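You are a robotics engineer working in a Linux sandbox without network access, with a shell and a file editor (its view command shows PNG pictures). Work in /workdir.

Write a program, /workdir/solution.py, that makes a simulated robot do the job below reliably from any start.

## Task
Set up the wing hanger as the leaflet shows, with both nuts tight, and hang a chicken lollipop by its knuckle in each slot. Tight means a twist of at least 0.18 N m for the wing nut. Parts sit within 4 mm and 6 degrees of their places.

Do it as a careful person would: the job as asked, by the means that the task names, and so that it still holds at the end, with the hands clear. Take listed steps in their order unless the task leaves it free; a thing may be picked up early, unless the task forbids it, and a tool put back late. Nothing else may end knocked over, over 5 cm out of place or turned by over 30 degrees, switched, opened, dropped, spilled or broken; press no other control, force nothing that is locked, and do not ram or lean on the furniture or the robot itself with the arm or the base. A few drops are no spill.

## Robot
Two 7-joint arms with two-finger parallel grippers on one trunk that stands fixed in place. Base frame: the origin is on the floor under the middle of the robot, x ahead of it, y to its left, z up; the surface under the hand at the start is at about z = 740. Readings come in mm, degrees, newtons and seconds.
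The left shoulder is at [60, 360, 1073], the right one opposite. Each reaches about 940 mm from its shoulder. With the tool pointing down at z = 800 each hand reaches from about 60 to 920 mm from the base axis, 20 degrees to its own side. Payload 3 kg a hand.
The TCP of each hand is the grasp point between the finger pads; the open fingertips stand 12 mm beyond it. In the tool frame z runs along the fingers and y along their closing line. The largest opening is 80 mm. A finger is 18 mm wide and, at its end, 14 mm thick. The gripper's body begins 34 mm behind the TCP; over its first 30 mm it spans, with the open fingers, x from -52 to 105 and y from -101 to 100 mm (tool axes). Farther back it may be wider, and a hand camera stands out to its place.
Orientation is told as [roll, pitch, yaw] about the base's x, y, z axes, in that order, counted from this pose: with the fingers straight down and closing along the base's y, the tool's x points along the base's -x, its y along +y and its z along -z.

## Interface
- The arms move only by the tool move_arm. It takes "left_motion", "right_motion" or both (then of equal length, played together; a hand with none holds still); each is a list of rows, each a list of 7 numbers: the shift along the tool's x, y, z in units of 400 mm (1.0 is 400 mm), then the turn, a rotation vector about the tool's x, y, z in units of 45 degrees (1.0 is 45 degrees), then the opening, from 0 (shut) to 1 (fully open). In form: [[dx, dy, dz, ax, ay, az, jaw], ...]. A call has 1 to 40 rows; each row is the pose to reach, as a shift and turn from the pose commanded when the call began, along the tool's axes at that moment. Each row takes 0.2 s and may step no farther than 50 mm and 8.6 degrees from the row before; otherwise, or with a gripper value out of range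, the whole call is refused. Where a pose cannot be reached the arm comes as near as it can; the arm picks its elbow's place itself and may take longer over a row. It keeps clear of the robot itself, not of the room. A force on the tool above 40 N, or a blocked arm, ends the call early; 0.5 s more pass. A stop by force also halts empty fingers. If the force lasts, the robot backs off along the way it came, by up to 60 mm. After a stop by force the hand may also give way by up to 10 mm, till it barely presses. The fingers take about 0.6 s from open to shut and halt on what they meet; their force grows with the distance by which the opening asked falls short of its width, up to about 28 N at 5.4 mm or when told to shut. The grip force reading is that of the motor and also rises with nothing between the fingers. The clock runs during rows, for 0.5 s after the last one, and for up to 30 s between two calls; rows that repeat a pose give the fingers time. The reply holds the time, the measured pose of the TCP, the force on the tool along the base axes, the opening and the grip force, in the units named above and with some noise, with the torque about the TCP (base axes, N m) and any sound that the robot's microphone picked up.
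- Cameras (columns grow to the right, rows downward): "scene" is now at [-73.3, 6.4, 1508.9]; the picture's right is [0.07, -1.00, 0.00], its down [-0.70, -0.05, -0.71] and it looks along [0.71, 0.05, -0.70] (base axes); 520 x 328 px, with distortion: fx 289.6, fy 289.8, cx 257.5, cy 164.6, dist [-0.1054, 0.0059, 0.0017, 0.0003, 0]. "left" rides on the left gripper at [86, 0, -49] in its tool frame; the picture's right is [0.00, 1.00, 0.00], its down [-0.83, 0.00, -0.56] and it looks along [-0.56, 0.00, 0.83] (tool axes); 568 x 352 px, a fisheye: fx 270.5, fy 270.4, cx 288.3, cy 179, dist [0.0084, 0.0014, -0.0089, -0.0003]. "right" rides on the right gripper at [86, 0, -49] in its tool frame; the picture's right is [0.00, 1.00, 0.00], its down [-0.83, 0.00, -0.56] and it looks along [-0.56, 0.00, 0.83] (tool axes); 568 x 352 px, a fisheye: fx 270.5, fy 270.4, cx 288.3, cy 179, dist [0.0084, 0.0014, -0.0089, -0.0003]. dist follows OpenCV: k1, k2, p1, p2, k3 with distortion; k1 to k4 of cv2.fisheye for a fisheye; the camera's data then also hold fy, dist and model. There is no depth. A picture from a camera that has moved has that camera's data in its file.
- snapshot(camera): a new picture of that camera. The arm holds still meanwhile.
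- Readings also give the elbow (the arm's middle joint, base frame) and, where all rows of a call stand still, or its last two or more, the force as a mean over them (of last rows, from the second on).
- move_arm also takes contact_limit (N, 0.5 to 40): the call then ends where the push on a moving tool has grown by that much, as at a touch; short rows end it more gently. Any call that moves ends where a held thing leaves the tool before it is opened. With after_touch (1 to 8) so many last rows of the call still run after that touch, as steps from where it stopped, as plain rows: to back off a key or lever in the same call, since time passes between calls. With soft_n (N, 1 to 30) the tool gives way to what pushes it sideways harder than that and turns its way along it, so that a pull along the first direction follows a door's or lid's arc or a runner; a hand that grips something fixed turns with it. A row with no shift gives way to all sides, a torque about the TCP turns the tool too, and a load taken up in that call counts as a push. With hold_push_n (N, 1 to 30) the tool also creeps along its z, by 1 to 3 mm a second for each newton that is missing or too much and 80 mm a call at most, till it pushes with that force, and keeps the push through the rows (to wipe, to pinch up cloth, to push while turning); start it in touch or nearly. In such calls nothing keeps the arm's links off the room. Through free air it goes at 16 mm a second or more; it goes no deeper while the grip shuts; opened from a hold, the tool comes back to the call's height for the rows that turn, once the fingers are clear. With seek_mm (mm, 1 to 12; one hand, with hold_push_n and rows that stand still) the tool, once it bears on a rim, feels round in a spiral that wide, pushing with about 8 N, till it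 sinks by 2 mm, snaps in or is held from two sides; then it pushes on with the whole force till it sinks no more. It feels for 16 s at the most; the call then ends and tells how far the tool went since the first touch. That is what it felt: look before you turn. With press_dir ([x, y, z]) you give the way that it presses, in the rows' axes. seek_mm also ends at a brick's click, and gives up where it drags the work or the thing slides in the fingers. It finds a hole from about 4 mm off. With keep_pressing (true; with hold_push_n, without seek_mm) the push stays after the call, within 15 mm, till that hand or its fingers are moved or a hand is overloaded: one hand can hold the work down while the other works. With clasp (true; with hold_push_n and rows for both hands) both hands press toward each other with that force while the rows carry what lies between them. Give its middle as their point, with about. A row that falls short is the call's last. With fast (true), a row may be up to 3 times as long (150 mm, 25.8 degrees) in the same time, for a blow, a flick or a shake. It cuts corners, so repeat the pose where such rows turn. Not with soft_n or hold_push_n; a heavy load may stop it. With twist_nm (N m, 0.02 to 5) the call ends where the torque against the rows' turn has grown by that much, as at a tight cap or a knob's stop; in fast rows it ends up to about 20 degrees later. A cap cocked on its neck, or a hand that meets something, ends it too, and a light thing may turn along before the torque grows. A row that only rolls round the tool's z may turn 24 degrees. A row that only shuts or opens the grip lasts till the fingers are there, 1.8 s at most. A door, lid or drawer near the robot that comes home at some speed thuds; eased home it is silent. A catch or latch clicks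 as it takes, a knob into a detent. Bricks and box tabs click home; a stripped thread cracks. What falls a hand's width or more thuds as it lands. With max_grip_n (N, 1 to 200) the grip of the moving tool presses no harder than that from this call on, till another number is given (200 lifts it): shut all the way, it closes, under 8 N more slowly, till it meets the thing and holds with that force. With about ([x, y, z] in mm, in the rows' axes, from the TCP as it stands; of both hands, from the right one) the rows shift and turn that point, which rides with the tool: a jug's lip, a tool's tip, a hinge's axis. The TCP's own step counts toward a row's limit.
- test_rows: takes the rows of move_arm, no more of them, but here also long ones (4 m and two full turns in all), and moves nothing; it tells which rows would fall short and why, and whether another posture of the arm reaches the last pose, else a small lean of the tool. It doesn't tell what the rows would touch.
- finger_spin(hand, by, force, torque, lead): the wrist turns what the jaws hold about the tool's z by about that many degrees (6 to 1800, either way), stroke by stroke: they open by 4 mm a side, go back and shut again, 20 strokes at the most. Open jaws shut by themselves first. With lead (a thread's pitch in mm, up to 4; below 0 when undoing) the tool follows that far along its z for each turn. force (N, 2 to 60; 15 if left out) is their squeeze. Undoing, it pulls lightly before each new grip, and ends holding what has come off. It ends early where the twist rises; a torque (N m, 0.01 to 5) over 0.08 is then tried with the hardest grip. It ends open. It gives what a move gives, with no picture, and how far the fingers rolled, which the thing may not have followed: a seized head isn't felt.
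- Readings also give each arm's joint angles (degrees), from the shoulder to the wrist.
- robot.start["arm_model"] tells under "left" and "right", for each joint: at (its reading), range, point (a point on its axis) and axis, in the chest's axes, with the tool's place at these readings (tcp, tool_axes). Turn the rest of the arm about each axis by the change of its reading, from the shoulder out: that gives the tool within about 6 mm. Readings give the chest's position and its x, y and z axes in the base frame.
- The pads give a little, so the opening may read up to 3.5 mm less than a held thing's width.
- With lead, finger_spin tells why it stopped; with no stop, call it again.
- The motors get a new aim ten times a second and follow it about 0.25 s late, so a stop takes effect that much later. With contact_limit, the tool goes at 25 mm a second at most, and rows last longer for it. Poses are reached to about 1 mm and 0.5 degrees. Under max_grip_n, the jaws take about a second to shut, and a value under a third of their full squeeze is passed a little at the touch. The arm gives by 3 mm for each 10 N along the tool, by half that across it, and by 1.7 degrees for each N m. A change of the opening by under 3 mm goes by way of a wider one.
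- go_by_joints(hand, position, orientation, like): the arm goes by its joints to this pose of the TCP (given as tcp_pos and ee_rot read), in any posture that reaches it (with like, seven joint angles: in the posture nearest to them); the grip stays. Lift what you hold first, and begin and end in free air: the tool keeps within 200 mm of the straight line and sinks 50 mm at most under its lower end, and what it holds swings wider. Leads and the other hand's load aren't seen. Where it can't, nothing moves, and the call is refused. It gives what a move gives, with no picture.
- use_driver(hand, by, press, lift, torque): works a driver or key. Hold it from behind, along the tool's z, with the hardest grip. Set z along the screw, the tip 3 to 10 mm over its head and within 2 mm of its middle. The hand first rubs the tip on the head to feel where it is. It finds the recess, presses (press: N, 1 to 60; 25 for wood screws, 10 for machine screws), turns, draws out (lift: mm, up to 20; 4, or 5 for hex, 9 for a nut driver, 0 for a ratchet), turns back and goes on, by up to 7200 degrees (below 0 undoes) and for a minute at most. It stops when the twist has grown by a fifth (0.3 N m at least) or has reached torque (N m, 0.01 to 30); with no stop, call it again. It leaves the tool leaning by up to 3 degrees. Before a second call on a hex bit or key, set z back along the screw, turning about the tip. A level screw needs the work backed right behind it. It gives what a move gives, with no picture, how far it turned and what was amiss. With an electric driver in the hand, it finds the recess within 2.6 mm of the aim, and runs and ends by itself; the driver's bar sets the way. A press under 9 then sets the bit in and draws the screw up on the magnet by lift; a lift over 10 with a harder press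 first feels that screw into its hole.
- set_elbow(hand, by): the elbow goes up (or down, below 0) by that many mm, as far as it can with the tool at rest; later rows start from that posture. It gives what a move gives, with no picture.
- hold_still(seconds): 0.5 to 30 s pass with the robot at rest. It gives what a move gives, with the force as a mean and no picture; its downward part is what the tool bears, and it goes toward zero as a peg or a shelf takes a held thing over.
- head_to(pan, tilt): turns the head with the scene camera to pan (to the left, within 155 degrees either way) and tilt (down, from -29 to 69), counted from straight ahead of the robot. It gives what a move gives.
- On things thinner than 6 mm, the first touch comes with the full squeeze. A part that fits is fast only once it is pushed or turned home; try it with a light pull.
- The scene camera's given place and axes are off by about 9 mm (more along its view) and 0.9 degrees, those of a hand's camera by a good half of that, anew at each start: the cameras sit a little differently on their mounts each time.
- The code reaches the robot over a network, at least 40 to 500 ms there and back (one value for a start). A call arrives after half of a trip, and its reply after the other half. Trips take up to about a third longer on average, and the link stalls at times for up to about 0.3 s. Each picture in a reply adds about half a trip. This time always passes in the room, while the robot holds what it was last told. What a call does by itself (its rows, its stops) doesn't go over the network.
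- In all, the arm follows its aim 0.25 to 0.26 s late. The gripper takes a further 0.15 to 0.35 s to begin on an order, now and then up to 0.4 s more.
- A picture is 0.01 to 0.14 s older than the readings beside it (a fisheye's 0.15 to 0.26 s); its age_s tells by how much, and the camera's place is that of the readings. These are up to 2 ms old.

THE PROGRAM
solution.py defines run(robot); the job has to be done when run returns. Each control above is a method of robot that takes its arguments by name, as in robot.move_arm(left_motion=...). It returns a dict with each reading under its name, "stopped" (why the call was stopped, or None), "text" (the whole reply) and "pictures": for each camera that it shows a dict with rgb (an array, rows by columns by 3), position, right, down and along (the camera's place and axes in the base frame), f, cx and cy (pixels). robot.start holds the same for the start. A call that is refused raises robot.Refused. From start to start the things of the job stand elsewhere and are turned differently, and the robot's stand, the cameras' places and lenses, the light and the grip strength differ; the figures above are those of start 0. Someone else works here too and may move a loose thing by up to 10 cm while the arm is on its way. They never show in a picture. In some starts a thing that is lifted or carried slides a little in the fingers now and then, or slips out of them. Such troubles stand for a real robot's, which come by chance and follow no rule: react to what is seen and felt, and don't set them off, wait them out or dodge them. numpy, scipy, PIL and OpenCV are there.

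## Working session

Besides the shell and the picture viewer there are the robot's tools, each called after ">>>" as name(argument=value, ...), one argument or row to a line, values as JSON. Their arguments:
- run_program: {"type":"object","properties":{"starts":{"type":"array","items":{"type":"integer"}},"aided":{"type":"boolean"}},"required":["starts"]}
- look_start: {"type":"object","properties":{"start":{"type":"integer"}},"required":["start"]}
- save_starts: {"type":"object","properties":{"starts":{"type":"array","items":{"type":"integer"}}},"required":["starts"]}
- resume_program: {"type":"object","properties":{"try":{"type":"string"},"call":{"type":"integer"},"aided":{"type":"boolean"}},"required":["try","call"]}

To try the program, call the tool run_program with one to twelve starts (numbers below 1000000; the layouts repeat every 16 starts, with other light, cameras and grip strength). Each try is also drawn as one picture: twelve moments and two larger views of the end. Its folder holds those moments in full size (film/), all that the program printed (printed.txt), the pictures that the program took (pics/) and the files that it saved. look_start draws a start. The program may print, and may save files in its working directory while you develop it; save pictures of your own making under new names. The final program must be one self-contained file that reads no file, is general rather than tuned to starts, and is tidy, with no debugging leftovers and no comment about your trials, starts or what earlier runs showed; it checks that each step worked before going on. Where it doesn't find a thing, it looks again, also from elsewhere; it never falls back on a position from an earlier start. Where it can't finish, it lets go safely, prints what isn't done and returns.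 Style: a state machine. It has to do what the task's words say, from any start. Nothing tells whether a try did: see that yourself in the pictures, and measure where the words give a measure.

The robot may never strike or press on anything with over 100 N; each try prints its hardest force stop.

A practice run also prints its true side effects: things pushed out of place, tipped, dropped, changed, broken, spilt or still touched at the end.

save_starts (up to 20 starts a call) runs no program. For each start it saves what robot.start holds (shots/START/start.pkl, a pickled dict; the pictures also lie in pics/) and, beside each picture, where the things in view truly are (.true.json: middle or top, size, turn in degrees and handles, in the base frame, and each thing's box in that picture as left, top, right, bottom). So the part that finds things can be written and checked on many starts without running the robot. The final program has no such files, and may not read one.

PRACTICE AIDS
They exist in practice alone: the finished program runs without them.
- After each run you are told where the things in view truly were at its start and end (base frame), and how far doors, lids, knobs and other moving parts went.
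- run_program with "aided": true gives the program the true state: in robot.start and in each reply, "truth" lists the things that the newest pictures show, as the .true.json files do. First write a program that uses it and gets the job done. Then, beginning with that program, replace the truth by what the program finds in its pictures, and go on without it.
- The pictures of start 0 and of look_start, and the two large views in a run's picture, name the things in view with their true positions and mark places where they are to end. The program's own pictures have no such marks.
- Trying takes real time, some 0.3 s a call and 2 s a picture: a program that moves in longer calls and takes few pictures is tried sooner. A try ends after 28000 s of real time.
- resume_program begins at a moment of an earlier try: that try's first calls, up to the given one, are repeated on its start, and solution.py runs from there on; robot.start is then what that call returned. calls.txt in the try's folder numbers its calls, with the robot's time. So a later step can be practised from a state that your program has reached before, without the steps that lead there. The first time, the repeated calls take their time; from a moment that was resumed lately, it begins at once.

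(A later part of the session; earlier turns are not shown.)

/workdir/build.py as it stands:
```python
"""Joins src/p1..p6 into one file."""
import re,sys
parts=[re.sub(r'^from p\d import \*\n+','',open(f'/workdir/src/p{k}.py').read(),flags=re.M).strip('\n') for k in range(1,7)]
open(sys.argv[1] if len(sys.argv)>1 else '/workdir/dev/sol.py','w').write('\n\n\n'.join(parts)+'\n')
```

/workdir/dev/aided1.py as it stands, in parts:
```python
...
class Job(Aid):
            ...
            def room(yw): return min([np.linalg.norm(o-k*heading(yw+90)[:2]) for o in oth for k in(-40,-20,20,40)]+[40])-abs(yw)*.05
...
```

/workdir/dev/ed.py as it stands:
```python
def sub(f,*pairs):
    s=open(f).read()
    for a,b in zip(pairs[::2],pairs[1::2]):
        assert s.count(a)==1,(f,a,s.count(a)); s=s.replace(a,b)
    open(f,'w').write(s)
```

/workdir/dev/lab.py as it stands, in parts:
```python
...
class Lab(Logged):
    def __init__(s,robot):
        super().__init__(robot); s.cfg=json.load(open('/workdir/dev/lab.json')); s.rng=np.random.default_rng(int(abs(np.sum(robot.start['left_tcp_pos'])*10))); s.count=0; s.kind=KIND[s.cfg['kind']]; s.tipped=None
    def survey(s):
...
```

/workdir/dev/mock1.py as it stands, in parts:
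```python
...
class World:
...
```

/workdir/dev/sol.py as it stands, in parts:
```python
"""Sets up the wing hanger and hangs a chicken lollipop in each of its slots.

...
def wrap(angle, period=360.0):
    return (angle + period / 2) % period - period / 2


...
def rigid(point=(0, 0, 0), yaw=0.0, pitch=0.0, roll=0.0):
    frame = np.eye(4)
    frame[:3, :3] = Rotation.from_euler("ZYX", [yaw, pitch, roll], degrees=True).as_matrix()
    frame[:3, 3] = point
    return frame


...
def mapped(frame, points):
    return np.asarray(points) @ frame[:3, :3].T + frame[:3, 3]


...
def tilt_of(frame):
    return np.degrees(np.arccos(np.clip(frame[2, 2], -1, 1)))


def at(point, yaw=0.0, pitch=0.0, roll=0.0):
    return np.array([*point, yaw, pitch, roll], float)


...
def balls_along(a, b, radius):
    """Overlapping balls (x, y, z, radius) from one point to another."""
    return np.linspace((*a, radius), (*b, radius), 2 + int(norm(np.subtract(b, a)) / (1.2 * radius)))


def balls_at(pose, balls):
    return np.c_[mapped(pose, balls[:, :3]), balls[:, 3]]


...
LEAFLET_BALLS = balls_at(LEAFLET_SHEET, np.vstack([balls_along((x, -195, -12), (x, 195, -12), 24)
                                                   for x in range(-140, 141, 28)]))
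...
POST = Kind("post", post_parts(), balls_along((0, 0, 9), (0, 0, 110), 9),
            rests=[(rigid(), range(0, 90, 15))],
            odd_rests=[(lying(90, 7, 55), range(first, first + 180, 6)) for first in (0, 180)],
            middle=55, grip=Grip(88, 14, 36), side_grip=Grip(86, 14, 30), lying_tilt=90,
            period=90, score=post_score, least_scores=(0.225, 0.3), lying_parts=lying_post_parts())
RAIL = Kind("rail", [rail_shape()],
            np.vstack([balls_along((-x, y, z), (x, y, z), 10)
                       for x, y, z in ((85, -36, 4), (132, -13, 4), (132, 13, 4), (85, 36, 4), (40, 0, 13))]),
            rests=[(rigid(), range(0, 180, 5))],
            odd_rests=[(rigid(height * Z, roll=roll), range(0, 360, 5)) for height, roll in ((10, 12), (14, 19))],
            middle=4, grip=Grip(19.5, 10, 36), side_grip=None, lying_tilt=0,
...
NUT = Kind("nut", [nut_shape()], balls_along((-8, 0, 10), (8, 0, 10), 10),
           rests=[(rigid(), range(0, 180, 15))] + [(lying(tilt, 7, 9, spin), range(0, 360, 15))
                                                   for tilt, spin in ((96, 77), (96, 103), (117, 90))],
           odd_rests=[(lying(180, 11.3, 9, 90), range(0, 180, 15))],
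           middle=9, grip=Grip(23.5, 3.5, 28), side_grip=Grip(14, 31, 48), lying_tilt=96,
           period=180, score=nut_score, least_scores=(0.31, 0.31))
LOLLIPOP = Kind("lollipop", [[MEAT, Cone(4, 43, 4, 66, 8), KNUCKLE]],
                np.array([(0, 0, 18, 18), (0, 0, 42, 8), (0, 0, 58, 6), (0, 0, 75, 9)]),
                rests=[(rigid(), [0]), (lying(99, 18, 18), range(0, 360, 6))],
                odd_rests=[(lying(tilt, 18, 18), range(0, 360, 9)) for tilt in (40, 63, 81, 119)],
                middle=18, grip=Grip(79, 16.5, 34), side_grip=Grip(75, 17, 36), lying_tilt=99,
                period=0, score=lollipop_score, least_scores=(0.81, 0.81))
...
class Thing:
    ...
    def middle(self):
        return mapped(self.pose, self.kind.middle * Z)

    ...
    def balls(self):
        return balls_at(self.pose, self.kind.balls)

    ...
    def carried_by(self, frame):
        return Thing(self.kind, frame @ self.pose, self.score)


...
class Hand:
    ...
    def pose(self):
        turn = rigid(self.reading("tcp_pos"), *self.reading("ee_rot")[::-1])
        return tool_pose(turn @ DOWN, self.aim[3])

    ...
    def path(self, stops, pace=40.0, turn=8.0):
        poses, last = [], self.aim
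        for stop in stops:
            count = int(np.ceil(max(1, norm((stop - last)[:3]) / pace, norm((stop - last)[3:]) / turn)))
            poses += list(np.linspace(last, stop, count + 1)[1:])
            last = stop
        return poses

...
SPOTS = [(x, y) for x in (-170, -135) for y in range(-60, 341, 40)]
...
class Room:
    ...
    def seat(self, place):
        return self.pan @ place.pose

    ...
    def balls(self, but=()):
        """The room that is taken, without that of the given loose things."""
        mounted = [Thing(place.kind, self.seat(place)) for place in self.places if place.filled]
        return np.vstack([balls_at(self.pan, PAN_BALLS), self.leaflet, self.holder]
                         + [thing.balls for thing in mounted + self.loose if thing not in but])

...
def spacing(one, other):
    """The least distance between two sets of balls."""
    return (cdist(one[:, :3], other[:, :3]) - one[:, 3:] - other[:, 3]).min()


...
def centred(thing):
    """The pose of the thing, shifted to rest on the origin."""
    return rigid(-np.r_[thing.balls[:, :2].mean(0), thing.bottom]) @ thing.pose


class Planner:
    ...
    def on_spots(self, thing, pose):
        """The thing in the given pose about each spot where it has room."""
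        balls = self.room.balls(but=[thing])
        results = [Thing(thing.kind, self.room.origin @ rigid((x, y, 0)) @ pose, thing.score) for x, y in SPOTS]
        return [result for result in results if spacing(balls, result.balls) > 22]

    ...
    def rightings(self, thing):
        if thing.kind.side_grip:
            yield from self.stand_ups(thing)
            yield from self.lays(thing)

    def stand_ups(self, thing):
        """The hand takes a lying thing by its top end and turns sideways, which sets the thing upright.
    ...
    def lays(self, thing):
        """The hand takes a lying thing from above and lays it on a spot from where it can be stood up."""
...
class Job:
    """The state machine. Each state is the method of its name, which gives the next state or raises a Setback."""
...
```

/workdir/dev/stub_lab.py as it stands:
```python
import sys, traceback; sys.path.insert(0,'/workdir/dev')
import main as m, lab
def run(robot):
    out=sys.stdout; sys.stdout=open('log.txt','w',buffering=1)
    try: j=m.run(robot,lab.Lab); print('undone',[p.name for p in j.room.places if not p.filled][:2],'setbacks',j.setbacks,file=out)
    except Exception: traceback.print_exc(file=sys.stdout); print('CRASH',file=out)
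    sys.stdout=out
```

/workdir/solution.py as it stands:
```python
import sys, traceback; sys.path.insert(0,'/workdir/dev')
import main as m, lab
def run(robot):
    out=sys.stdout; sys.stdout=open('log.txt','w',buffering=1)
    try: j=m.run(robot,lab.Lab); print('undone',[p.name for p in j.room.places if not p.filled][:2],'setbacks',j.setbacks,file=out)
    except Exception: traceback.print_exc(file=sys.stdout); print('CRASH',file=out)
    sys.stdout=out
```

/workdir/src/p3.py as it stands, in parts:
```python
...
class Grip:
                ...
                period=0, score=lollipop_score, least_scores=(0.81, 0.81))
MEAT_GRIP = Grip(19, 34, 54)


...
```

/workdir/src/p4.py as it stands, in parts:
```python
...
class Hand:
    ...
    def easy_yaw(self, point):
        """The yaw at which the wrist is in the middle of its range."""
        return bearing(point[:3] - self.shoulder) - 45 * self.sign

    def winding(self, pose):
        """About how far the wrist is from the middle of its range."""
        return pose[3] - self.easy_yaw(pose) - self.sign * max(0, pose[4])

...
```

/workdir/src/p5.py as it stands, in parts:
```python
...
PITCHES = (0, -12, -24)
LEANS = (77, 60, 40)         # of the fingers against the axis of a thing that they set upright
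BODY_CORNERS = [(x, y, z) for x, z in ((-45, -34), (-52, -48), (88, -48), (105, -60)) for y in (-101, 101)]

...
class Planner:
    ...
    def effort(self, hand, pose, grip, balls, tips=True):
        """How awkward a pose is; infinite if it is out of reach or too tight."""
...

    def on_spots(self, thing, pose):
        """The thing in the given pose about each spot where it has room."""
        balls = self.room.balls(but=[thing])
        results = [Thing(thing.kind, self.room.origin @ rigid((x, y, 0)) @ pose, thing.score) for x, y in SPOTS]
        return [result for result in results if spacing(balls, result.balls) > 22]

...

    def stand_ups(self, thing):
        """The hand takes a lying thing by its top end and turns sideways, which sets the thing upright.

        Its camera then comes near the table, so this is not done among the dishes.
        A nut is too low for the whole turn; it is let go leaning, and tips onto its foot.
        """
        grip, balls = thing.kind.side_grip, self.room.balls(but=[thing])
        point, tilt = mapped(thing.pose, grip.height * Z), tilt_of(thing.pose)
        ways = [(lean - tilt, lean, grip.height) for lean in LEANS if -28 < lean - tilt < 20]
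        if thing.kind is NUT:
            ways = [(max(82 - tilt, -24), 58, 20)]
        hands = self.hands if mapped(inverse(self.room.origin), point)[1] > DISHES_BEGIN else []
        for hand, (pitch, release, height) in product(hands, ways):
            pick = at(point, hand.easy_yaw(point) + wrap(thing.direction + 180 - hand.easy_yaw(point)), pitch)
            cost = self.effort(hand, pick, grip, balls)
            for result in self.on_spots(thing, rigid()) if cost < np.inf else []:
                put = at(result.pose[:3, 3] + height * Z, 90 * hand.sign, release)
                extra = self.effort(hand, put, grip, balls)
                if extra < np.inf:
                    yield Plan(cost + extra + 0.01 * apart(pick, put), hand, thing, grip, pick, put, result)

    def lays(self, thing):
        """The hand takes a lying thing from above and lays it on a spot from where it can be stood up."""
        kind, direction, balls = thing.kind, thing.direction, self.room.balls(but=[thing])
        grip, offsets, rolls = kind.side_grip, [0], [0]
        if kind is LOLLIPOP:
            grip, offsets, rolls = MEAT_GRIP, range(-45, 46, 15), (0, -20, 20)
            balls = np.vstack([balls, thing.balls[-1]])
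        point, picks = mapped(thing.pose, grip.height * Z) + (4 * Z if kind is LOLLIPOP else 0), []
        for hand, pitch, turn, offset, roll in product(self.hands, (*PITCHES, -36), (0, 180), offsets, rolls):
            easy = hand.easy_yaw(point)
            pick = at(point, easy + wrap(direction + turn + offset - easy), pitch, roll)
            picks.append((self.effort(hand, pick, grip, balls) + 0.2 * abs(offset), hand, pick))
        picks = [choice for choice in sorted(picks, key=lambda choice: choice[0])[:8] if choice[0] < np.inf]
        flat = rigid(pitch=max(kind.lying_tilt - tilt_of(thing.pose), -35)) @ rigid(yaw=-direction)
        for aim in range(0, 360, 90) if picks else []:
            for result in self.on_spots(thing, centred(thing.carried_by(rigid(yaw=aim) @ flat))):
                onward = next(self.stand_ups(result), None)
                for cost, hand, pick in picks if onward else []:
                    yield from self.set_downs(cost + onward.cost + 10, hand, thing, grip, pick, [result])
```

```bash
cd /workdir; ls dev; cat > dev/cover.py <<'EOF'
"""How often is there a plan for a thing that has fallen near where it stood?"""
import sys; sys.path[:0]=['/workdir/dev']
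import sol,mock1; from sol import *
kind={'nut':NUT,'lollipop':LOLLIPOP,'post':POST}[sys.argv[1]]; N=int(sys.argv[3]); rng=np.random.default_rng(1); tot=bad=0; fails=[]
for k in eval(sys.argv[2]):
    w=mock1.World(k); j=Job(w); r=j.room; r.origin=r.pan=w.pan; r.leaflet=balls_at(w.pan@rigid((150,0,-10),10),LEAFLET_BALLS)
    feet=[t.pose[:3,3] for t in w.things if t.kind is POST]; r.holder=balls_along(*feet,24)
    mine=[t for t in w.things if t.kind is kind]
    for i in range(N):
        n=rng.integers(len(mine)); order=list(rng.permutation(len(mine))); left=[mine[q] for q in order[n:]]; me=left.pop(0)
        first=[p.kind for p in r.places].index(kind)
        for q,p in enumerate(r.places): p.filled=q<first+n
        r.loose=left+[t for t in w.things if [POST,RAIL,NUT,LOLLIPOP].index(t.kind)>[POST,RAIL,NUT,LOLLIPOP].index(kind)]
        for _ in range(200):
            f=rng.uniform(0,1)*(rng.random()<.35); c=me.middle*(1-f)+f*r.seat(r.places[first+n])[:3,3]+rng.normal(0,25,3)
            q=c-w.pan[:3,3]; z=754 if abs(q[0])<62 and abs(q[1])<147 else 750 if -220<q[0]<100 and abs(q[1])<380 else 740
            if q[0]<-265: continue
            rests=kind.odd_rests if kind is POST else kind.rests[1:]
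            t=Thing(kind,rigid((c[0],c[1],z),rng.uniform(0,360))@rests[rng.integers(len(rests))][0],1)
            if spacing(r.balls(),t.balls)>0: break
        else: continue
        r.loose.append(t); tot+=1; ok=next(j.planner.rightings(t),None) is not None
        if not ok:
            r.loose=[t]+[o for o in r.loose if o.kind is not kind]; alone=next(j.planner.rightings(t),None) is not None
            if kind is LOLLIPOP and alone: continue
            bad+=1; print(k,'n',n,(t.middle-w.pan[:3,3]).round(),'abs',t.middle[:2].round(),'dir %d tilt %d'%(t.direction,tilt_of(t.pose)),'ok alone' if alone else '',flush=True)
print(bad,'of',tot)
EOF
(time python3 dev/cover.py nut "range(16)" 25) > /tmp/a.txt 2>&1 & (time python3 dev/cover.py lollipop "range(16)" 25) > /tmp/b.txt 2>&1; wait; cat /tmp/a.txt /tmp/b.txt
```

```text
__pycache__
aid.py
aided1.py
carry.py
collect.py
crop.py
d2.py
d3.py
dbg.py
drop.json
drop.py
ed.py
elb.py
fallback_029.py
inst.pkl
jt.sh
k2.py
kin.py
lab.json
lab.py
main.py
mock0.py
mock1.py
mockall.sh
motion.py
part.py
probe.py
rec.py
scatter.py
shapes.py
simcal.py
sol.py
stub_drop.py
stub_full.py
stub_lab.py
stub_part.py
t1.py
t10.py
t11.py
t12.py
t13.py
t14.py
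t15.py
t16.py
t17.py
t18.py
t19.py
t2.py
t20.py
t21.py
t22.py
t3.py
t4.py
t5.py
t6.py
t7.py
t8.py
t9.py
u1.py
u2.py
u3.py
u4.py
u5.py
u6.py
u7.py
u8.py
u9.py
v1.py
v2.py
v3.py
v4.py
v5.py
v6.py
v7.py
v8.py
vision.py
w1.py
w2.py
w3.py
w4.py
w5.py
w6.py
0 n 0 [-42. -85.  11.] abs [688. -25.] dir -62 tilt 96 
0 n 0 [-12. -48.  11.] abs [718.  12.] dir 87 tilt 96 
0 n 1 [-84. 189.   7.] abs [646. 249.] dir -4 tilt 117 
1 n 0 [-253.  228.   -3.] abs [327. 238.] dir 122 tilt 96 ok alone
1 n 1 [-118.  135.    7.] abs [462. 145.] dir -69 tilt 96 
1 n 0 [-34. -44.  11.] abs [546. -34.] dir 177 tilt 117 
1 n 0 [-252.  215.   -3.] abs [328. 225.] dir -31 tilt 96 ok alone
1 n 0 [-232.  260.   -3.] abs [348. 270.] dir -19 tilt 96 ok alone
2 n 0 [ 15. -65.  11.] abs [ 695. -105.] dir -159 tilt 117 
2 n 0 [-13. -76.  11.] abs [ 667. -116.] dir -160 tilt 96 
2 n 0 [  0. -64.  11.] abs [ 680. -104.] dir 9 tilt 96 
2 n 0 [-200.  233.    7.] abs [480. 193.] dir 31 tilt 117 ok alone
3 n 0 [32. -9. 11.] abs [762.   1.] dir -75 tilt 96 
3 n 0 [-124.  112.    7.] abs [606. 122.] dir 102 tilt 96 
3 n 0 [-39. -89.  11.] abs [691. -79.] dir -94 tilt 96 
3 n 0 [-208.  256.    7.] abs [522. 266.] dir 49 tilt 117 ok alone
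3 n 1 [-106.  232.    7.] abs [624. 242.] dir -89 tilt 96 
3 n 0 [-225.  284.   -3.] abs [505. 294.] dir -103 tilt 96 ok alone
3 n 0 [-124.   49.    7.] abs [606.  59.] dir 39 tilt 117 
3 n 1 [-86. 128.   7.] abs [644. 138.] dir 3 tilt 117 
4 n 0 [-159.  279.    7.] abs [571. 189.] dir -50 tilt 96 ok alone
4 n 1 [-161.  260.    7.] abs [569. 170.] dir 0 tilt 117 
4 n 1 [-154.  263.    7.] abs [576. 173.] dir -61 tilt 117 
4 n 0 [-129.  216.    7.] abs [601. 126.] dir -89 tilt 96 ok alone
4 n 0 [-34. -24.  11.] abs [ 696. -114.] dir -28 tilt 96 
4 n 0 [-204.  201.    7.] abs [526. 111.] dir 108 tilt 96 ok alone
5 n 0 [13. 74. 11.] abs [593. 134.] dir -123 tilt 96 
5 n 0 [-137.  301.    7.] abs [443. 361.] dir -72 tilt 96 ok alone
5 n 0 [-72. 246.   7.] abs [508. 306.] dir -109 tilt 117 
5 n 0 [-104.  292.    7.] abs [476. 352.] dir -9 tilt 96 ok alone
5 n 0 [-33.  10.  11.] abs [547.  70.] dir -20 tilt 96 
5 n 0 [ 22. -30.  11.] abs [602.  30.] dir -75 tilt 96 
5 n 1 [-104.  227.    7.] abs [476. 287.] dir -76 tilt 96 
6 n 1 [-120.  177.    7.] abs [560. 137.] dir -112 tilt 96 
6 n 0 [-190.  334.    7.] abs [490. 294.] dir -175 tilt 96 ok alone
6 n 0 [-43. -35.  11.] abs [637. -75.] dir 141 tilt 117 
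6 n 0 [ -9. -69.  11.] abs [ 671. -109.] dir 90 tilt 96 
7 n 0 [ -1. -56.  11.] abs [729. -46.] dir 160 tilt 117 
7 n 0 [ 13. -25.  11.] abs [743. -15.] dir 41 tilt 117 
7 n 1 [-52. 292.   7.] abs [678. 302.] dir -164 tilt 117 
7 n 0 [-89. 170.   7.] abs [641. 180.] dir -122 tilt 117 
8 n 1 [-71. 166.   7.] abs [609. 226.] dir 85 tilt 96 
8 n 0 [-1. 32. 11.] abs [679.  92.] dir -30 tilt 117 
8 n 1 [ -8. 174.   7.] abs [672. 234.] dir -109 tilt 117 
8 n 0 [-86. 233.   7.] abs [594. 293.] dir -73 tilt 96 
9 n 1 [ 37. 102.  11.] abs [667. 112.] dir 128 tilt 96 
10 n 0 [ 30. -99.  11.] abs [610. -39.] dir -95 tilt 96 
10 n 0 [-196.  266.    7.] abs [384. 326.] dir -70 tilt 96 ok alone
10 n 0 [-197.  228.    7.] abs [383. 288.] dir 104 tilt 117 ok alone
10 n 0 [-177.  271.    7.] abs [403. 331.] dir 116 tilt 96 ok alone
10 n 0 [-182.  260.    7.] abs [398. 320.] dir 30 tilt 96 ok alone
10 n 0 [-42. -87.  11.] abs [538. -27.] dir -33 tilt 96 
10 n 1 [-11.  80.  11.] abs [569. 140.] dir -50 tilt 117 
10 n 0 [-190.  270.    7.] abs [390. 330.] dir -69 tilt 117 ok alone
10 n 0 [-185.  257.    7.] abs [395. 317.] dir -17 tilt 117 ok alone
10 n 0 [-103.   95.    7.] abs [477. 155.] dir 167 tilt 96 ok alone
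10 n 0 [-158.  178.    7.] abs [422. 238.] dir 39 tilt 96 ok alone
10 n 0 [-244.  279.   -3.] abs [336. 339.] dir -70 tilt 117 ok alone
10 n 0 [-171.  254.    7.] abs [409. 314.] dir 83 tilt 117 ok alone
10 n 1 [-94. 222.   7.] abs [486. 282.] dir 32 tilt 96 
10 n 0 [-229.  204.   -3.] abs [351. 264.] dir 48 tilt 117 ok alone
10 n 0 [-209.  249.    7.] abs [371. 309.] dir 26 tilt 96 ok alone
11 n 0 [-191.  308.    7.] abs [539. 368.] dir -63 tilt 117 ok alone
11 n 0 [-122.   58.    7.] abs [608. 118.] dir 119 tilt 96 
11 n 0 [-179.  300.    7.] abs [551. 360.] dir -58 tilt 117 ok alone
11 n 1 [-160.  279.    7.] abs [570. 339.] dir 20 tilt 117 
11 n 0 [ 4.  6. 11.] abs [734.  66.] dir 147 tilt 96 
12 n 0 [ -9. -85.  11.] abs [571. -75.] dir -135 tilt 96 
12 n 1 [-33. 117.  11.] abs [547. 127.] dir 167 tilt 96 
12 n 0 [ -2. -21.  11.] abs [578. -11.] dir 31 tilt 96 
12 n 0 [-130.  128.    7.] abs [450. 138.] dir -87 tilt 117 
13 n 0 [-153.  214.    7.] abs [577. 174.] dir 72 tilt 117 ok alone
13 n 0 [-122.   51.    7.] abs [608.  11.] dir -66 tilt 117 
13 n 0 [-39.  78.  11.] abs [691.  38.] dir -103 tilt 96 
13 n 0 [-15. -59.  11.] abs [715. -99.] dir 118 tilt 117 
13 n 0 [-91. 129.   7.] abs [639.  89.] dir 5 tilt 117 
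14 n 1 [-38. 176.   7.] abs [642. 186.] dir -140 tilt 96 
14 n 0 [-90.  37.   7.] abs [590.  47.] dir 132 tilt 117 
14 n 1 [-79. 198.   7.] abs [601. 208.] dir 163 tilt 96 
14 n 0 [-86. 109.   7.] abs [594. 119.] dir 159 tilt 96 
14 n 0 [-18. -22.  11.] abs [662. -12.] dir 72 tilt 96 
14 n 0 [-40.  31.  11.] abs [640.  41.] dir -74 tilt 96 
14 n 0 [ -9. -84.  11.] abs [671. -74.] dir -144 tilt 117 
15 n 0 [-151.  309.    7.] abs [529. 419.] dir 99 tilt 96 ok alone
84 of 400

real	1m12.082s
user	1m5.339s
sys	0m0.260s
0 n 3 [ -3. -77.  22.] abs [727. -17.] dir 64 tilt 99 
0 n 4 [-29.  -8.  22.] abs [701.  52.] dir 33 tilt 99 
1 n 7 [  7. -34.  22.] abs [587. -24.] dir -104 tilt 99 
1 n 4 [-26.   2.  22.] abs [554.  12.] dir -95 tilt 99 
1 n 1 [-27. -97.  22.] abs [553. -87.] dir 63 tilt 99 
1 n 6 [ 25. -48.  22.] abs [605. -38.] dir -75 tilt 99 
3 n 1 [ 16. -34.  22.] abs [746. -24.] dir 82 tilt 99 
4 n 0 [14. 47. 22.] abs [744. -43.] dir 79 tilt 99 
6 n 5 [-20. -82.  22.] abs [ 660. -122.] dir 38 tilt 99 
6 n 1 [-21.  29.  22.] abs [659. -11.] dir -33 tilt 99 
7 n 1 [-34. -48.  22.] abs [696. -38.] dir -95 tilt 99 
9 n 2 [ 24. -27.  22.] abs [654. -17.] dir -144 tilt 99 
9 n 4 [-25.  70.  22.] abs [605.  80.] dir 101 tilt 99 
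9 n 4 [31. 67. 22.] abs [661.  77.] dir -81 tilt 99 
10 n 0 [ -6. -17.  22.] abs [574.  43.] dir 68 tilt 99 
12 n 0 [31. 48. 22.] abs [611.  58.] dir 77 tilt 99 
12 n 2 [ -6. -72.  22.] abs [574. -62.] dir 16 tilt 99 
13 n 4 [-26. -19.  22.] abs [704. -59.] dir -12 tilt 99 
13 n 6 [-43. -97.  22.] abs [ 687. -137.] dir 34 tilt 99 
14 n 2 [ -37. -113.   22.] abs [ 643. -103.] dir 90 tilt 99 
15 n 6 [-15. -16.  22.] abs [665.  94.] dir -117 tilt 99 
15 n 6 [-25. -36.  22.] abs [655.  74.] dir 6 tilt 99 
15 n 0 [ -9. -10.  22.] abs [671. 100.] dir -7 tilt 99 
23 of 400

real	3m37.568s
user	3m21.817s
sys	0m0.276s
```

```bash
cd /workdir; cat > /tmp/e.py <<'EOF'
import sys; sys.path.insert(0,'/workdir/dev')
from ed import sub
sub('/workdir/src/p3.py','''MEAT_GRIP = Grip(19, 34, 54)
''','''MEAT_GRIP, LENGTHWISE_NUT_GRIP = Grip(19, 34, 54), Grip(10, 17.5, 40)
''')
sub('/workdir/src/p5.py','''        grip, offsets, rolls = kind.side_grip, [0], [0]
        if kind is LOLLIPOP:
            grip, offsets, rolls = MEAT_GRIP, range(-45, 46, 15), (0, -20, 20)
            balls = np.vstack([balls, thing.balls[-1]])
        point, picks = mapped(thing.pose, grip.height * Z) + (4 * Z if kind is LOLLIPOP else 0), []
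        for hand, pitch, turn, offset, roll in product(self.hands, (*PITCHES, -36), (0, 180), offsets, rolls):
            easy = hand.easy_yaw(point)
            pick = at(point, easy + wrap(direction + turn + offset - easy), pitch, roll)
            picks.append((self.effort(hand, pick, grip, balls) + 0.2 * abs(offset), hand, pick))
''','''        rise, rolls, picks = 0, [0], []
        if kind is LOLLIPOP:
            rise, rolls, balls = 4, (0, -20, 20), np.vstack([balls, thing.balls[-1]])
        for hand, (grip, offset), turn, pitch, roll in product(self.hands, LAYING_GRIPS[kind], (0, 180),
                                                               (*PITCHES, -36), rolls):
            point = mapped(thing.pose, grip.height * Z) + rise * Z
            pick = at(point, hand.easy_turn(point, direction + turn + offset), pitch, roll)
            picks.append((self.effort(hand, pick, grip, balls) + 0.2 * abs(offset), hand, grip, pick))
''','''                for cost, hand, pick in picks if onward else []:''','''                for cost, hand, grip, pick in picks if onward else []:''',
'''            pick = at(point, hand.easy_yaw(point) + wrap(thing.direction + 180 - hand.easy_yaw(point)), pitch)
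''','''            pick = at(point, hand.easy_turn(point, thing.direction + 180), pitch)
''','''BODY_CORNERS = [''','''LAYING_GRIPS = {POST: [(POST.side_grip, 0)],         # each with the turn of the hand against the lying thing
                NUT: [(NUT.side_grip if abs(turn) < 45 else LENGTHWISE_NUT_GRIP, turn) for turn in range(-66, 89, 22)],
                LOLLIPOP: [(MEAT_GRIP, turn) for turn in range(-45, 46, 15)]}
BODY_CORNERS = [''')
sub('/workdir/src/p4.py','''    def winding(self, pose):''','''    def easy_turn(self, point, yaw):
        """The yaw, give or take whole turns, that winds the wrist least."""
        return self.easy_yaw(point) + wrap(yaw - self.easy_yaw(point))

    def winding(self, pose):''')
EOF
python3 /tmp/e.py; python3 build.py; (time python3 dev/cover.py nut "range(16)" 25) 2>&1 | grep -v "11.\] abs"
```

```text
0 n 1 [-84. 189.   7.] abs [646. 249.] dir -4 tilt 117 
3 n 1 [-86. 128.   7.] abs [644. 138.] dir 3 tilt 117 
4 n 0 [-159.  279.    7.] abs [571. 189.] dir -50 tilt 96 ok alone
4 n 1 [-161.  260.    7.] abs [569. 170.] dir 0 tilt 117 
4 n 1 [-154.  263.    7.] abs [576. 173.] dir -61 tilt 117 
4 n 0 [-204.  201.    7.] abs [526. 111.] dir 108 tilt 96 ok alone
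5 n 0 [-137.  301.    7.] abs [443. 361.] dir -72 tilt 96 ok alone
6 n 0 [-190.  334.    7.] abs [490. 294.] dir -175 tilt 96 ok alone
8 n 1 [-71. 166.   7.] abs [609. 226.] dir 85 tilt 96 
8 n 1 [ -8. 174.   7.] abs [672. 234.] dir -109 tilt 117 
10 n 0 [-196.  266.    7.] abs [384. 326.] dir -70 tilt 96 ok alone
10 n 0 [-197.  228.    7.] abs [383. 288.] dir 104 tilt 117 ok alone
10 n 0 [-177.  271.    7.] abs [403. 331.] dir 116 tilt 96 ok alone
10 n 0 [-182.  260.    7.] abs [398. 320.] dir 30 tilt 96 ok alone
10 n 0 [-190.  270.    7.] abs [390. 330.] dir -69 tilt 117 ok alone
10 n 0 [-185.  257.    7.] abs [395. 317.] dir -17 tilt 117 ok alone
10 n 0 [-103.   95.    7.] abs [477. 155.] dir 167 tilt 96 ok alone
10 n 0 [-158.  178.    7.] abs [422. 238.] dir 39 tilt 96 ok alone
10 n 0 [-244.  279.   -3.] abs [336. 339.] dir -70 tilt 117 ok alone
10 n 0 [-171.  254.    7.] abs [409. 314.] dir 83 tilt 117 ok alone
10 n 0 [-229.  204.   -3.] abs [351. 264.] dir 48 tilt 117 ok alone
10 n 0 [-209.  249.    7.] abs [371. 309.] dir 26 tilt 96 ok alone
11 n 0 [-191.  308.    7.] abs [539. 368.] dir -63 tilt 117 ok alone
11 n 0 [-179.  300.    7.] abs [551. 360.] dir -58 tilt 117 ok alone
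11 n 1 [-160.  279.    7.] abs [570. 339.] dir 20 tilt 117 
13 n 0 [-153.  214.    7.] abs [577. 174.] dir 72 tilt 117 ok alone
13 n 0 [-91. 129.   7.] abs [639.  89.] dir 5 tilt 117 
14 n 1 [-38. 176.   7.] abs [642. 186.] dir -140 tilt 96 
58 of 400

real	1m37.683s
user	1m32.348s
sys	0m0.267s
```

```bash
cd /workdir; cat > /tmp/t.py <<'EOF'
import sys; sys.path[:0]=['/workdir/dev']
import sol,mock1; from sol import *
def case(k,n,q,d,ri,keep=None):
    w=mock1.World(k); j=Job(w); r=j.room; r.origin=r.pan=w.pan; r.leaflet=balls_at(w.pan@rigid((150,0,-10),10),LEAFLET_BALLS)
    feet=[t.pose[:3,3] for t in w.things if t.kind is POST]; r.holder=balls_along(*feet,24)
    for i,p in enumerate(r.places): p.filled=i<3+n
    N=[t for t in w.things if t.kind is NUT]; print('nuts',[(t.middle-w.pan[:3,3]).round() for t in N])
    r.loose=[t for t in w.things if t.kind is LOLLIPOP]+([N[keep]] if keep is not None else [])
    t=Thing(NUT,rigid(w.pan[:3,3]+(*q,0),d)@NUT.rests[ri][0],1); r.loose.append(t); P=j.planner
    balls=r.balls(but=[t])
    for h in j.hands:
        print(h.side,'puts',[(x,y) for x,y in SPOTS if P.effort(h,at(r.point(x,y)+20*Z,90*h.sign,58),NUT.side_grip,balls)<np.inf])
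    print('stand',len(list(P.stand_ups(t))),'lays',len(list(P.lays(t))))
    for aim in range(0,360,90):
        flat=rigid(pitch=96-tilt_of(t.pose))@rigid(yaw=-t.direction)
        print(aim,sum(next(P.stand_ups(res),None) is not None for res in P.on_spots(t,centred(t.carried_by(rigid(yaw=aim)@flat)))),end=' | ')
    print()
case(4,1,(-161,260),0,3); case(11,1,(-160,279),20,3); case(10,0,(-196,266),-70,1,0); case(10,0,(-196,266),-70,1,1)
EOF
python3 /tmp/t.py
```

```text
nuts [array([-192.,  221.,    9.]), array([-147.,  262.,    9.])]
right puts [(-170, 300), (-170, 340), (-135, 340)]
left puts [(-170, 180), (-170, 220), (-170, 260), (-170, 300), (-135, 220), (-135, 260), (-135, 300)]
stand 0 lays 0
0 0 | 90 0 | 180 0 | 270 0 | 
nuts [array([-195.,  215.,    9.]), array([-183.,  320.,    9.])]
right puts [(-170, 300)]
left puts [(-170, 180), (-170, 220), (-170, 260), (-170, 300), (-135, 220), (-135, 260), (-135, 300)]
stand 0 lays 0
0 0 | 90 0 | 180 0 | 270 0 | 
nuts [array([-187.,  247.,    9.]), array([-125.,  279.,    9.])]
right puts []
left puts [(-170, 300), (-135, 260), (-135, 300)]
stand 0 lays 0
0 4 | 90 13 | 180 18 | 270 4 | 
nuts [array([-187.,  247.,    9.]), array([-125.,  279.,    9.])]
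right puts []
left puts [(-170, 300)]
stand 0 lays 0
0 0 | 90 0 | 180 0 | 270 0 | 
```

```bash
cd /workdir; cat > /tmp/e.py <<'EOF'
import sys; sys.path.insert(0,'/workdir/dev')
from ed import sub
sub('/workdir/src/p5.py','''    def stand_ups(self, thing):''','''    def stand_ups(self, thing, but=()):''',
'''        grip, balls = thing.kind.side_grip, self.room.balls(but=[thing])
''','''        grip, balls = thing.kind.side_grip, self.room.balls(but=(thing, *but))
''','''            for result in self.on_spots(thing, rigid()) if cost < np.inf else []:''','''            for result in self.on_spots(thing, rigid(), balls) if cost < np.inf else []:''',
'''onward = next(self.stand_ups(result), None)''','''onward = next(self.stand_ups(result, but=[thing]), None)''',
'''    def on_spots(self, thing, pose):
        """The thing in the given pose about each spot where it has room."""
        balls = self.room.balls(but=[thing])
''','''    def on_spots(self, thing, pose, but=()):
        """The thing in the given pose about each spot where it has room."""
        balls = self.room.balls(but=(thing, *but))
''','self.on_spots(thing, rigid(), balls)','self.on_spots(thing, rigid(), but)')
EOF
python3 /tmp/e.py; python3 build.py; (time python3 dev/cover.py nut "range(16)" 25) 2>&1 | grep -v "11.\] abs" | grep -v alone
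echo '{"kind":"lollipop","n":5,"most":9,"time":1000,"peek":false,"area":[[-200,-380],[60,-160]],"tip":18,"height":[15,45],"room":6}' > dev/lab.json; cp dev/stub_lab.py solution.py
```

```text
0 n 1 [-84. 189.   7.] abs [646. 249.] dir -4 tilt 117 
3 n 1 [-86. 128.   7.] abs [644. 138.] dir 3 tilt 117 
8 n 1 [-71. 166.   7.] abs [609. 226.] dir 85 tilt 96 
8 n 1 [ -8. 174.   7.] abs [672. 234.] dir -109 tilt 117 
13 n 0 [-91. 129.   7.] abs [639.  89.] dir 5 tilt 117 
14 n 1 [-38. 176.   7.] abs [642. 186.] dir -140 tilt 96 
49 of 400

real	1m8.664s
user	1m5.816s
sys	0m0.170s
```

>>> run_program(
  starts=[8,11],
  aided=true,
)

```text
start 8: the program ran to its end; ended at 752 s after 369 calls; force stops 0; side effects: rk chicken5 is still touched; picture: runs/032_start8/film.png
truly, at the start (base frame, mm): hanger post middle [635.0, 275.0, 808.0], turned -90.0 degrees; hanger post middle [705.0, 275.0, 808.0], turned -90.0 degrees; slotted rail middle [530.0, 100.0, 761.0], turned -90.0 degrees; chicken lollipop middle [440.0, -234.0, 782.0], turned -1.0 degrees; chicken lollipop middle [587.0, -250.0, 796.0], turned -90.0 degrees; chicken lollipop middle [654.0, -250.0, 796.0], turned -90.0 degrees; chicken lollipop middle [734.0, -333.0, 788.0], turned -77.0 degrees; chicken lollipop middle [503.0, -206.0, 796.0], turned -179.0 degrees; chicken lollipop middle [587.0, -120.0, 792.0], turned 101.0 degrees; chicken lollipop middle [654.0, -180.0, 796.0], turned -90.0 degrees; chicken lollipop middle [721.0, -180.0, 796.0], turned -90.0 degrees; wing nut middle [424.0, 278.0, 750.0], turned 81.0 degrees; wing nut middle [570.0, 381.0, 760.0], turned -168.0 degrees; steel dish middle [620.0, -215.0, 756.0], turned -90.0 degrees; yellow prep board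 middle [620.0, 60.0, 755.0], turned -90.0 degrees; drip pan middle [680.0, 60.0, 766.0], turned -90.0 degrees
truly, at the end (base frame, mm): hanger post middle [635.0, 275.0, 808.0], turned -90.0 degrees; hanger post middle [705.0, 275.0, 808.0], turned -90.0 degrees; slotted rail middle [530.0, 100.0, 761.0], turned -90.0 degrees; chicken lollipop middle [440.0, -234.0, 782.0], turned -1.0 degrees; chicken lollipop middle [506.0, 324.0, 764.0], turned -165.0 degrees; chicken lollipop middle [654.0, -250.0, 796.0], turned -90.0 degrees; chicken lollipop middle [734.0, -333.0, 788.0], turned -78.0 degrees; chicken lollipop middle [554.0, -271.0, 768.0], turned 75.0 degrees; chicken lollipop middle [630.0, -219.0, 853.0], turned -31.0 degrees; chicken lollipop middle [568.0, -213.0, 768.0], turned 139.0 degrees; chicken lollipop middle [500.0, -242.0, 796.0], turned -112.0 degrees; wing nut middle [424.0, 278.0, 750.0], turned 81.0 degrees; wing nut middle [570.0, 381.0, 760.0], turned -168.0 degrees; steel dish middle [620.0, -215.0, 756.0], turned -90.0 degrees; brown drumette middle [770.0, -388.0, 758.0], turned -176.0 degrees; yellow drumette middle [770.0, -449.0, 759.0], turned -2.0 degrees
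CRASH

start 11: the program ran to its end; ended at 1011 s after 483 calls; force stops 0; side effects: none; picture: runs/032_start11/film.png
truly, at the start (base frame, mm): hanger post middle [685.0, 275.0, 808.0], turned -90.0 degrees; hanger post middle [755.0, 275.0, 808.0], turned -90.0 degrees; slotted rail middle [580.0, 100.0, 761.0], turned -90.0 degrees; chicken lollipop middle [581.0, -204.0, 796.0], turned 102.0 degrees; chicken lollipop middle [644.0, -266.0, 796.0], turned 112.0 degrees; chicken lollipop middle [704.0, -250.0, 796.0], turned -90.0 degrees; chicken lollipop middle [788.0, -267.0, 796.0], turned -37.0 degrees; chicken lollipop middle [526.0, -100.0, 792.0], turned 6.0 degrees; chicken lollipop middle [637.0, -180.0, 796.0], turned -90.0 degrees; chicken lollipop middle [687.0, -171.0, 796.0], turned 0.0 degrees; chicken lollipop middle [790.0, -169.0, 796.0], turned 144.0 degrees; wing nut middle [535.0, 275.0, 760.0], turned 136.0 degrees; wing nut middle [547.0, 380.0, 760.0], turned 85.0 degrees; steel dish middle [670.0, -215.0, 756.0], turned -90.0 degrees; yellow prep board middle [670.0, 60.0, 755.0], turned -90.0 degrees; drip pan middle [730.0, 60.0, 766.0], turned -90.0 degrees
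truly, at the end (base frame, mm): hanger post middle [685.0, 275.0, 808.0], turned -90.0 degrees; hanger post middle [755.0, 275.0, 808.0], turned -90.0 degrees; slotted rail middle [580.0, 100.0, 761.0], turned -90.0 degrees; chicken lollipop middle [599.0, 317.0, 764.0], turned -20.0 degrees; chicken lollipop middle [644.0, -266.0, 796.0], turned 112.0 degrees; chicken lollipop middle [704.0, -250.0, 796.0], turned -90.0 degrees; chicken lollipop middle [788.0, -267.0, 796.0], turned -37.0 degrees; chicken lollipop middle [583.0, -267.0, 796.0], turned -88.0 degrees; chicken lollipop middle [785.0, -120.0, 792.0], turned 148.0 degrees; chicken lollipop middle [687.0, -171.0, 796.0], turned 0.0 degrees; chicken lollipop middle [790.0, -169.0, 796.0], turned 144.0 degrees; wing nut middle [535.0, 275.0, 760.0], turned 136.0 degrees; wing nut middle [547.0, 380.0, 760.0], turned 85.0 degrees
undone ['the lollipop in far slot 1'] setbacks 0
```

```bash
cd /workdir; for d in runs/032*; do echo "== $d"; grep -v TOUCH $d/log.txt | cut -c1-230; done
```

```text
== runs/032_start11
0s [0] CALIBRATE  
  pan [730.4 60.4 750.5] -0.07 ['[2.9 2.6 9.3 -0.4 0.3 -0.5]', '[-2.3 0.1 4.2 0.5 -0.1 0.2]'] leaflet 165
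95s [60] SURVEY  
   post [(-44, 215, 0.43), (25, 215, 0.32)]
   nut [(-183, 319, 0.52), (-195, 214, 0.44)]
   rail [(-150, 39, 0.74)]
   lollipop [(-24, -310, 1.07), (-93, -239, 1.07), (-149, -264, 1.03), (-204, -160, 0.97), (-86, -325, 1.06), (56, -327, 0.99), (59, -229, 0.96)]
231s [95] EXAMINE the lollipop in far slot 1 
   score 1.03 err [0.1 0.4 2.0]
260s [105] PICK  left  [526.1 -99.6 831.0 -0.1 0.0 0.0] > [757.5 129.3 869.5 -0.1 0.0 0.0] cost 3
TOPPLE 1 [588.5 -123.3 861.1 -49.9 -3.9 -17.9]
the lollipop in far slot 1: dropped
286s [119] RECOVER  
   true [('[-180.4 -143.4 13.5]', 63.0, 99)]
   seen [('[-179.3 -143.2 10.2]', 85, 96, 1.04)]
309s [133] EXAMINE the lollipop in far slot 1 
   score 0.85 err [1.9 0.2 0.1] tilt 99/99
335s [142] PICK  left lay [549.9 -105.4 771.8 -95.0 -12.0 0.0] > [624.6 320.5 772.4 -0.1 -11.7 -0.0] cost 60
366s [155] SET_DOWN  
386s [167] EXAMINE the lollipop in far slot 1 
   score 1.06 err [1.3 -0.2 1.4] tilt 97/99
392s [172] PICK  left lay [624.0 325.3 772.4 -11.3 -12.0 0.0] > [624.5 320.5 772.4 -15.2 -13.5 0.4] cost 60
411s [181] SET_DOWN  
420s [186] EXAMINE the lollipop in far slot 1 
   score 1.06 err [0.8 0.1 1.7] tilt 97/99
426s [191] PICK  left lay [623.3 302.3 772.7 -9.6 -12.0 0.0] > [624.5 320.5 772.4 -0.1 -13.5 -0.0] cost 58
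444s [198] SET_DOWN  
454s [203] EXAMINE the lollipop in far slot 1 
   score 1.06 err [0.8 0.2 1.7] tilt 97/99
460s [208] PICK  left stand [569.1 320.5 761.3 -2.4 -20.8 0.0] > [595.7 280.5 825.5 90.0 77.0 0.0] cost 29
478s [217] SET_DOWN  
496s [227] EXAMINE the lollipop in far slot 1 
   score 1.04 err [0.3 0.4 1.5]
509s [234] PICK  left  [581.3 -203.6 834.5 0.0 0.0 0.0] > [757.5 129.3 869.5 -0.1 0.0 0.0] cost 4
TOPPLE 2 [551.0 -193.1 861.8 -135.0 -18.1 -1.7]
the lollipop in far slot 1: dropped
542s [251] RECOVER  
   true [('[-132.4 -277.4 17.5]', -106.0, 99)]
   seen [('[-133.0 -277.4 17.3]', -4, 100, 1.06)]
   NO RIGHTING [('[-156.6 -275.6 21.6]', -4, 100)]
571s [267] EXAMINE the lollipop in far slot 1 
   score 1.03 err [-0.4 0.7 1.7]
   NO RIGHTING [('[-156.6 -275.6 21.6]', -4, 100)]
598s [275] PICK  left  [595.6 275.7 830.7 -0.1 0.0 0.0] > [757.5 129.3 869.5 -0.1 0.0 0.0] cost 5
TOPPLE 3 [587.1 -241.8 873.1 -133.4 -15.2 10.0]
the lollipop in far slot 1: dropped
635s [296] RECOVER  
   true [('[-132.4 -277.4 17.5]', -106.0, 99)]
   seen [('[-132.5 -277.0 17.9]', -5, 95, 1.08)]
   NO RIGHTING [('[-156.3 -274.7 20.3]', -5, 95)]
660s [312] EXAMINE the lollipop in far slot 1 
   score 1.05 err [-0.4 0.4 1.0]
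   NO RIGHTING [('[-155.1 -275.6 21.6]', -4, 98)]
689s [322] PICK  left  [636.6 -179.6 834.0 0.1 -12.0 -0.0] > [757.5 129.3 869.5 -0.1 -12.0 0.0] cost 6
TOPPLE 4 [582.0 -99.8 860.1 -48.0 2.4 17.8]
the lollipop in far slot 1: dropped
721s [337] RECOVER  
   true [('[-132.4 -277.4 17.5]', -106.0, 99)]
   seen [('[-132.2 -278.6 17.0]', -5, 99, 1.06)]
   NO RIGHTING [('[-155.8 -276.4 21.0]', -5, 99)]
743s [350] EXAMINE the lollipop in far slot 1 
   score 1.05 err [0.3 0.0 2.2]
   NO RIGHTING [('[-155.8 -276.4 21.0]', -5, 99)]
767s [359] PICK  left  [586.3 -67.0 831.2 0.1 0.0 0.0] > [757.5 129.3 869.5 -0.1 0.0 0.0] cost 3
TOPPLE 5 [763.2 -114.1 859.4 -92.2 -7.3 16.6]
the lollipop in far slot 1: dropped
800s [376] RECOVER  
   true [('[-132.4 -277.4 17.5]', -106.0, 99)]
   seen [('[-132.2 -278.6 17.0]', -5, 99, 1.06)]
824s [389] EXAMINE the lollipop in far slot 1 
   score 1.08 err [-0.3 0.4 1.3] tilt 99/99
845s [393] PICK  right lay [575.1 -214.5 777.0 -50.3 -24.0 0.0] > [595.7 291.6 772.4 44.8 -24.2 0.2] cost 79
872s [404] SET_DOWN  
896s [418] EXAMINE the lollipop in far slot 1 
   score 1.01 err [1.2 -0.5 -0.2] tilt 98/98
914s [429] PICK  left lay [599.1 297.1 771.1 34.7 -24.0 0.0] > [595.7 291.7 772.4 45.2 -23.4 -0.7] cost 71
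937s [440] SET_DOWN  
949s [447] EXAMINE the lollipop in far slot 1 
   score 1.01 err [1.5 -0.5 0.0] tilt 99/99
960s [455] PICK  left lay [598.5 295.4 771.7 32.3 -24.0 0.0] > [595.7 291.6 772.4 44.8 -24.2 0.3] cost 72
980s [465] SET_DOWN  
992s [472] EXAMINE the lollipop in far slot 1 
   score 0.99 err [2.8 -1.1 -1.1] tilt 98/98
1003s [480] FINISH  
Not done: the lollipop in far slot 1
END 1011s calls 483 pics 77 setbacks 0
== runs/032_start8
0s [0] CALIBRATE  
  pan [680.3 60.1 750.0] 0.04 ['[-6.3 -2.4 9.8 -0.4 0.2 -0.2]', '[-1.1 -8.2 -5.0 0.4 0.2 0.3]'] leaflet 165
83s [61] SURVEY  
   post [(-45, 214, 0.43), (24, 214, 0.37)]
   nut [(-256, 217, 0.45), (-109, 320, 0.43)]
   rail [(-150, 39, 0.74)]
   lollipop [(-27, -239, 1.07), (-93, -179, 1.05), (-176, -265, 0.99), (-93, -309, 1.08), (-240, -295, 0.99), (-26, -308, 1.05), (40, -239, 1.01), (55, -394, 0.96)]
223s [96] EXAMINE the lollipop in far slot 1 
   score 1.02 err [-0.5 -0.4 1.6]
254s [107] PICK  left  [586.5 -120.4 830.6 -0.1 0.0 0.0] > [707.3 129.2 869.0 0.0 0.0 0.0] cost 3
TOPPLE 1 [625.1 -193.3 860.2 -133.7 -12.0 13.7]
the lollipop in far slot 1: dropped
287s [127] RECOVER  
   true []
   seen []
307s [142] EXAMINE the lollipop in far slot 1 
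   score 1.08 err [2.4 -0.9 -1.0]
337s [152] PICK  left  [505.4 -206.9 832.0 0.2 0.0 0.0] > [707.3 129.2 869.0 0.0 0.0 0.0] cost 5
TOPPLE 2 [496.2 -242.6 864.0 -72.1 -14.4 -11.1]
the lollipop in far slot 1: dropped
365s [166] RECOVER  
   true [('[-126.3 -331.1 18.0]', 75.0, 98)]
   seen [('[-125.9 -331.0 16.2]', -8, 96, 1.02)]
   NO RIGHTING [('[-149.5 -327.5 18.8]', -8, 96)]
383s [180] EXAMINE the lollipop in far slot 1 
   score 1.03 err [-0.1 -0.1 -0.4]
   NO RIGHTING [('[-150.2 -328.0 21.9]', -9, 99)]
421s [195] PICK  left  [586.9 -250.1 832.6 0.0 -12.0 0.0] > [707.3 129.2 869.0 0.0 -12.0 0.0] cost 8
TOPPLE 3 [554.5 -137.3 851.2 -103.5 -18.3 -0.4]
the lollipop in far slot 1: dropped
453s [214] RECOVER  
   true [('[-124.3 -272.1 18.0]', -175.0, 99), ('[-126.3 -331.1 18.0]', 75.0, 98)]
   seen [('[-123.2 -271.1 17.3]', -89, 96, 1.09), ('[-126.7 -330.9 17.7]', -7, 98, 1.03)]
475s [230] EXAMINE the lollipop in far slot 1 
   score 1.04 err [1.0 0.2 1.4] tilt 96/99
503s [241] PICK  left lay [557.5 -189.0 775.9 -46.3 -12.0 0.0] > [510.1 348.7 771.8 -45.3 -10.0 2.0] cost 62
522s [250] SET_DOWN  
538s [260] EXAMINE the lollipop in far slot 1 
   score 1.01 err [-0.4 0.3 0.6] tilt 98/99
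   NO RIGHTING [('[-151.2 -328.1 23.6]', -8, 97), ('[-181.3 286.9 18.2]', -73, 98), ('[-166.4 303.9 9.3]', -72, 98)]
554s [271] EXAMINE the lollipop in far slot 1 
   score 0.97 err [-1.2 0.6 0.5]
   NO RIGHTING [('[-151.2 -328.1 23.6]', -8, 97), ('[-181.3 286.9 18.2]', -73, 98), ('[-166.4 303.9 9.3]', -72, 98)]
564s [276] PICK  right  [719.8 -179.4 833.5 135.0 -24.0 0.0] > [707.3 129.2 869.0 0.0 -24.0 0.0] cost 11
TOPPLE 4 [510.1 -208.3 853.1 108.0 -5.0 17.4]
the lollipop in far slot 1: dropped
604s [297] RECOVER  
   true [('[-174.3 263.9 14.0]', -165.0, 99), ('[-126.3 -331.1 18.0]', 75.0, 98)]
   seen [('[-127.7 -331.5 20.3]', -8, 97, 1.06), ('[-174.7 264.1 14.7]', -73, 98, 1.01), ('[-159.2 281.3 5.7]', -72, 98, 0.94)]
   NO RIGHTING [('[-151.2 -328.1 23.6]', -8, 97), ('[-181.3 286.9 18.2]', -73, 98), ('[-166.4 303.9 9.3]', -72, 98)]
615s [306] EXAMINE the lollipop in far slot 1 
   score 1.10 err [-0.4 -0.2 0.9]
   NO RIGHTING [('[-151.2 -328.1 23.6]', -8, 97), ('[-181.3 286.9 18.2]', -73, 98), ('[-166.4 303.9 9.3]', -72, 98)]
646s [318] PICK  left  [653.6 -180.2 833.9 -90.0 -12.0 0.0] > [707.3 129.2 869.0 0.0 -12.0 0.0] cost 8
TOPPLE 5 [568.5 -160.6 863.5 -126.4 16.4 7.0]
the lollipop in far slot 1: dropped
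674s [334] RECOVER  
   true [('[-174.3 263.9 14.0]', -165.0, 99), ('[-126.3 -331.1 18.0]', 75.0, 98), ('[-112.3 -274.1 18.0]', 149.0, 99)]
   seen [('[-127.7 -331.5 20.3]', -8, 97, 1.06), ('[-174.7 264.1 14.7]', -73, 98, 1.01), ('[-159.2 281.3 5.7]', -72, 98, 0.94)]
   NO RIGHTING [('[-151.2 -328.1 23.6]', -8, 97), ('[-181.3 286.9 18.2]', -73, 98), ('[-166.4 303.9 9.3]', -72, 98)]
692s [348] EXAMINE the lollipop in far slot 1 
   score 0.96 err [-0.6 0.2 1.6]
   NO RIGHTING [('[-181.3 286.9 18.2]', -73, 98), ('[-166.4 303.9 9.3]', -72, 98), ('[-88.9 -269.1 22.1]', -167, 96), ('[-151.3 -327.6 23.0]', -8, 98)]
732s [360] PICK  left  [628.4 -218.8 834.6 -45.1 -12.0 0.0] > [707.3 129.2 869.0 0.0 -12.0 0.0] cost 8
752s [369] SET_DOWN  
Traceback (most recent call last):
  File "solution.py", line 5, in run
    try: j=m.run(robot,lab.Lab); print('undone',[p.name for p in j.room.places if not p.filled][:2],'setbacks',j.setbacks,file=out)
           ~~~~~^^^^^^^^^^^^^^^
  File "/workdir/dev/main.py", line 49, in run
    try: j.run()
         ~~~~~^^
  File "/workdir/dev/sol.py", line 1264, in run
    state = getattr(self, state.name.lower())()
  File "/workdir/dev/main.py", line 17, in g
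    s.before(n); r=f(); s.after(n); return r
                   ~^^
  File "/workdir/dev/lab.py", line 33, in set_down
    try: return super().set_down()
                ~~~~~~~~~~~~~~~~^^
  File "/workdir/dev/sol.py", line 1371, in set_down
    self.travel(hand, up(plan.put, 22))
                         ^^^^^^^^
AttributeError: 'NoneType' object has no attribute 'put'
```

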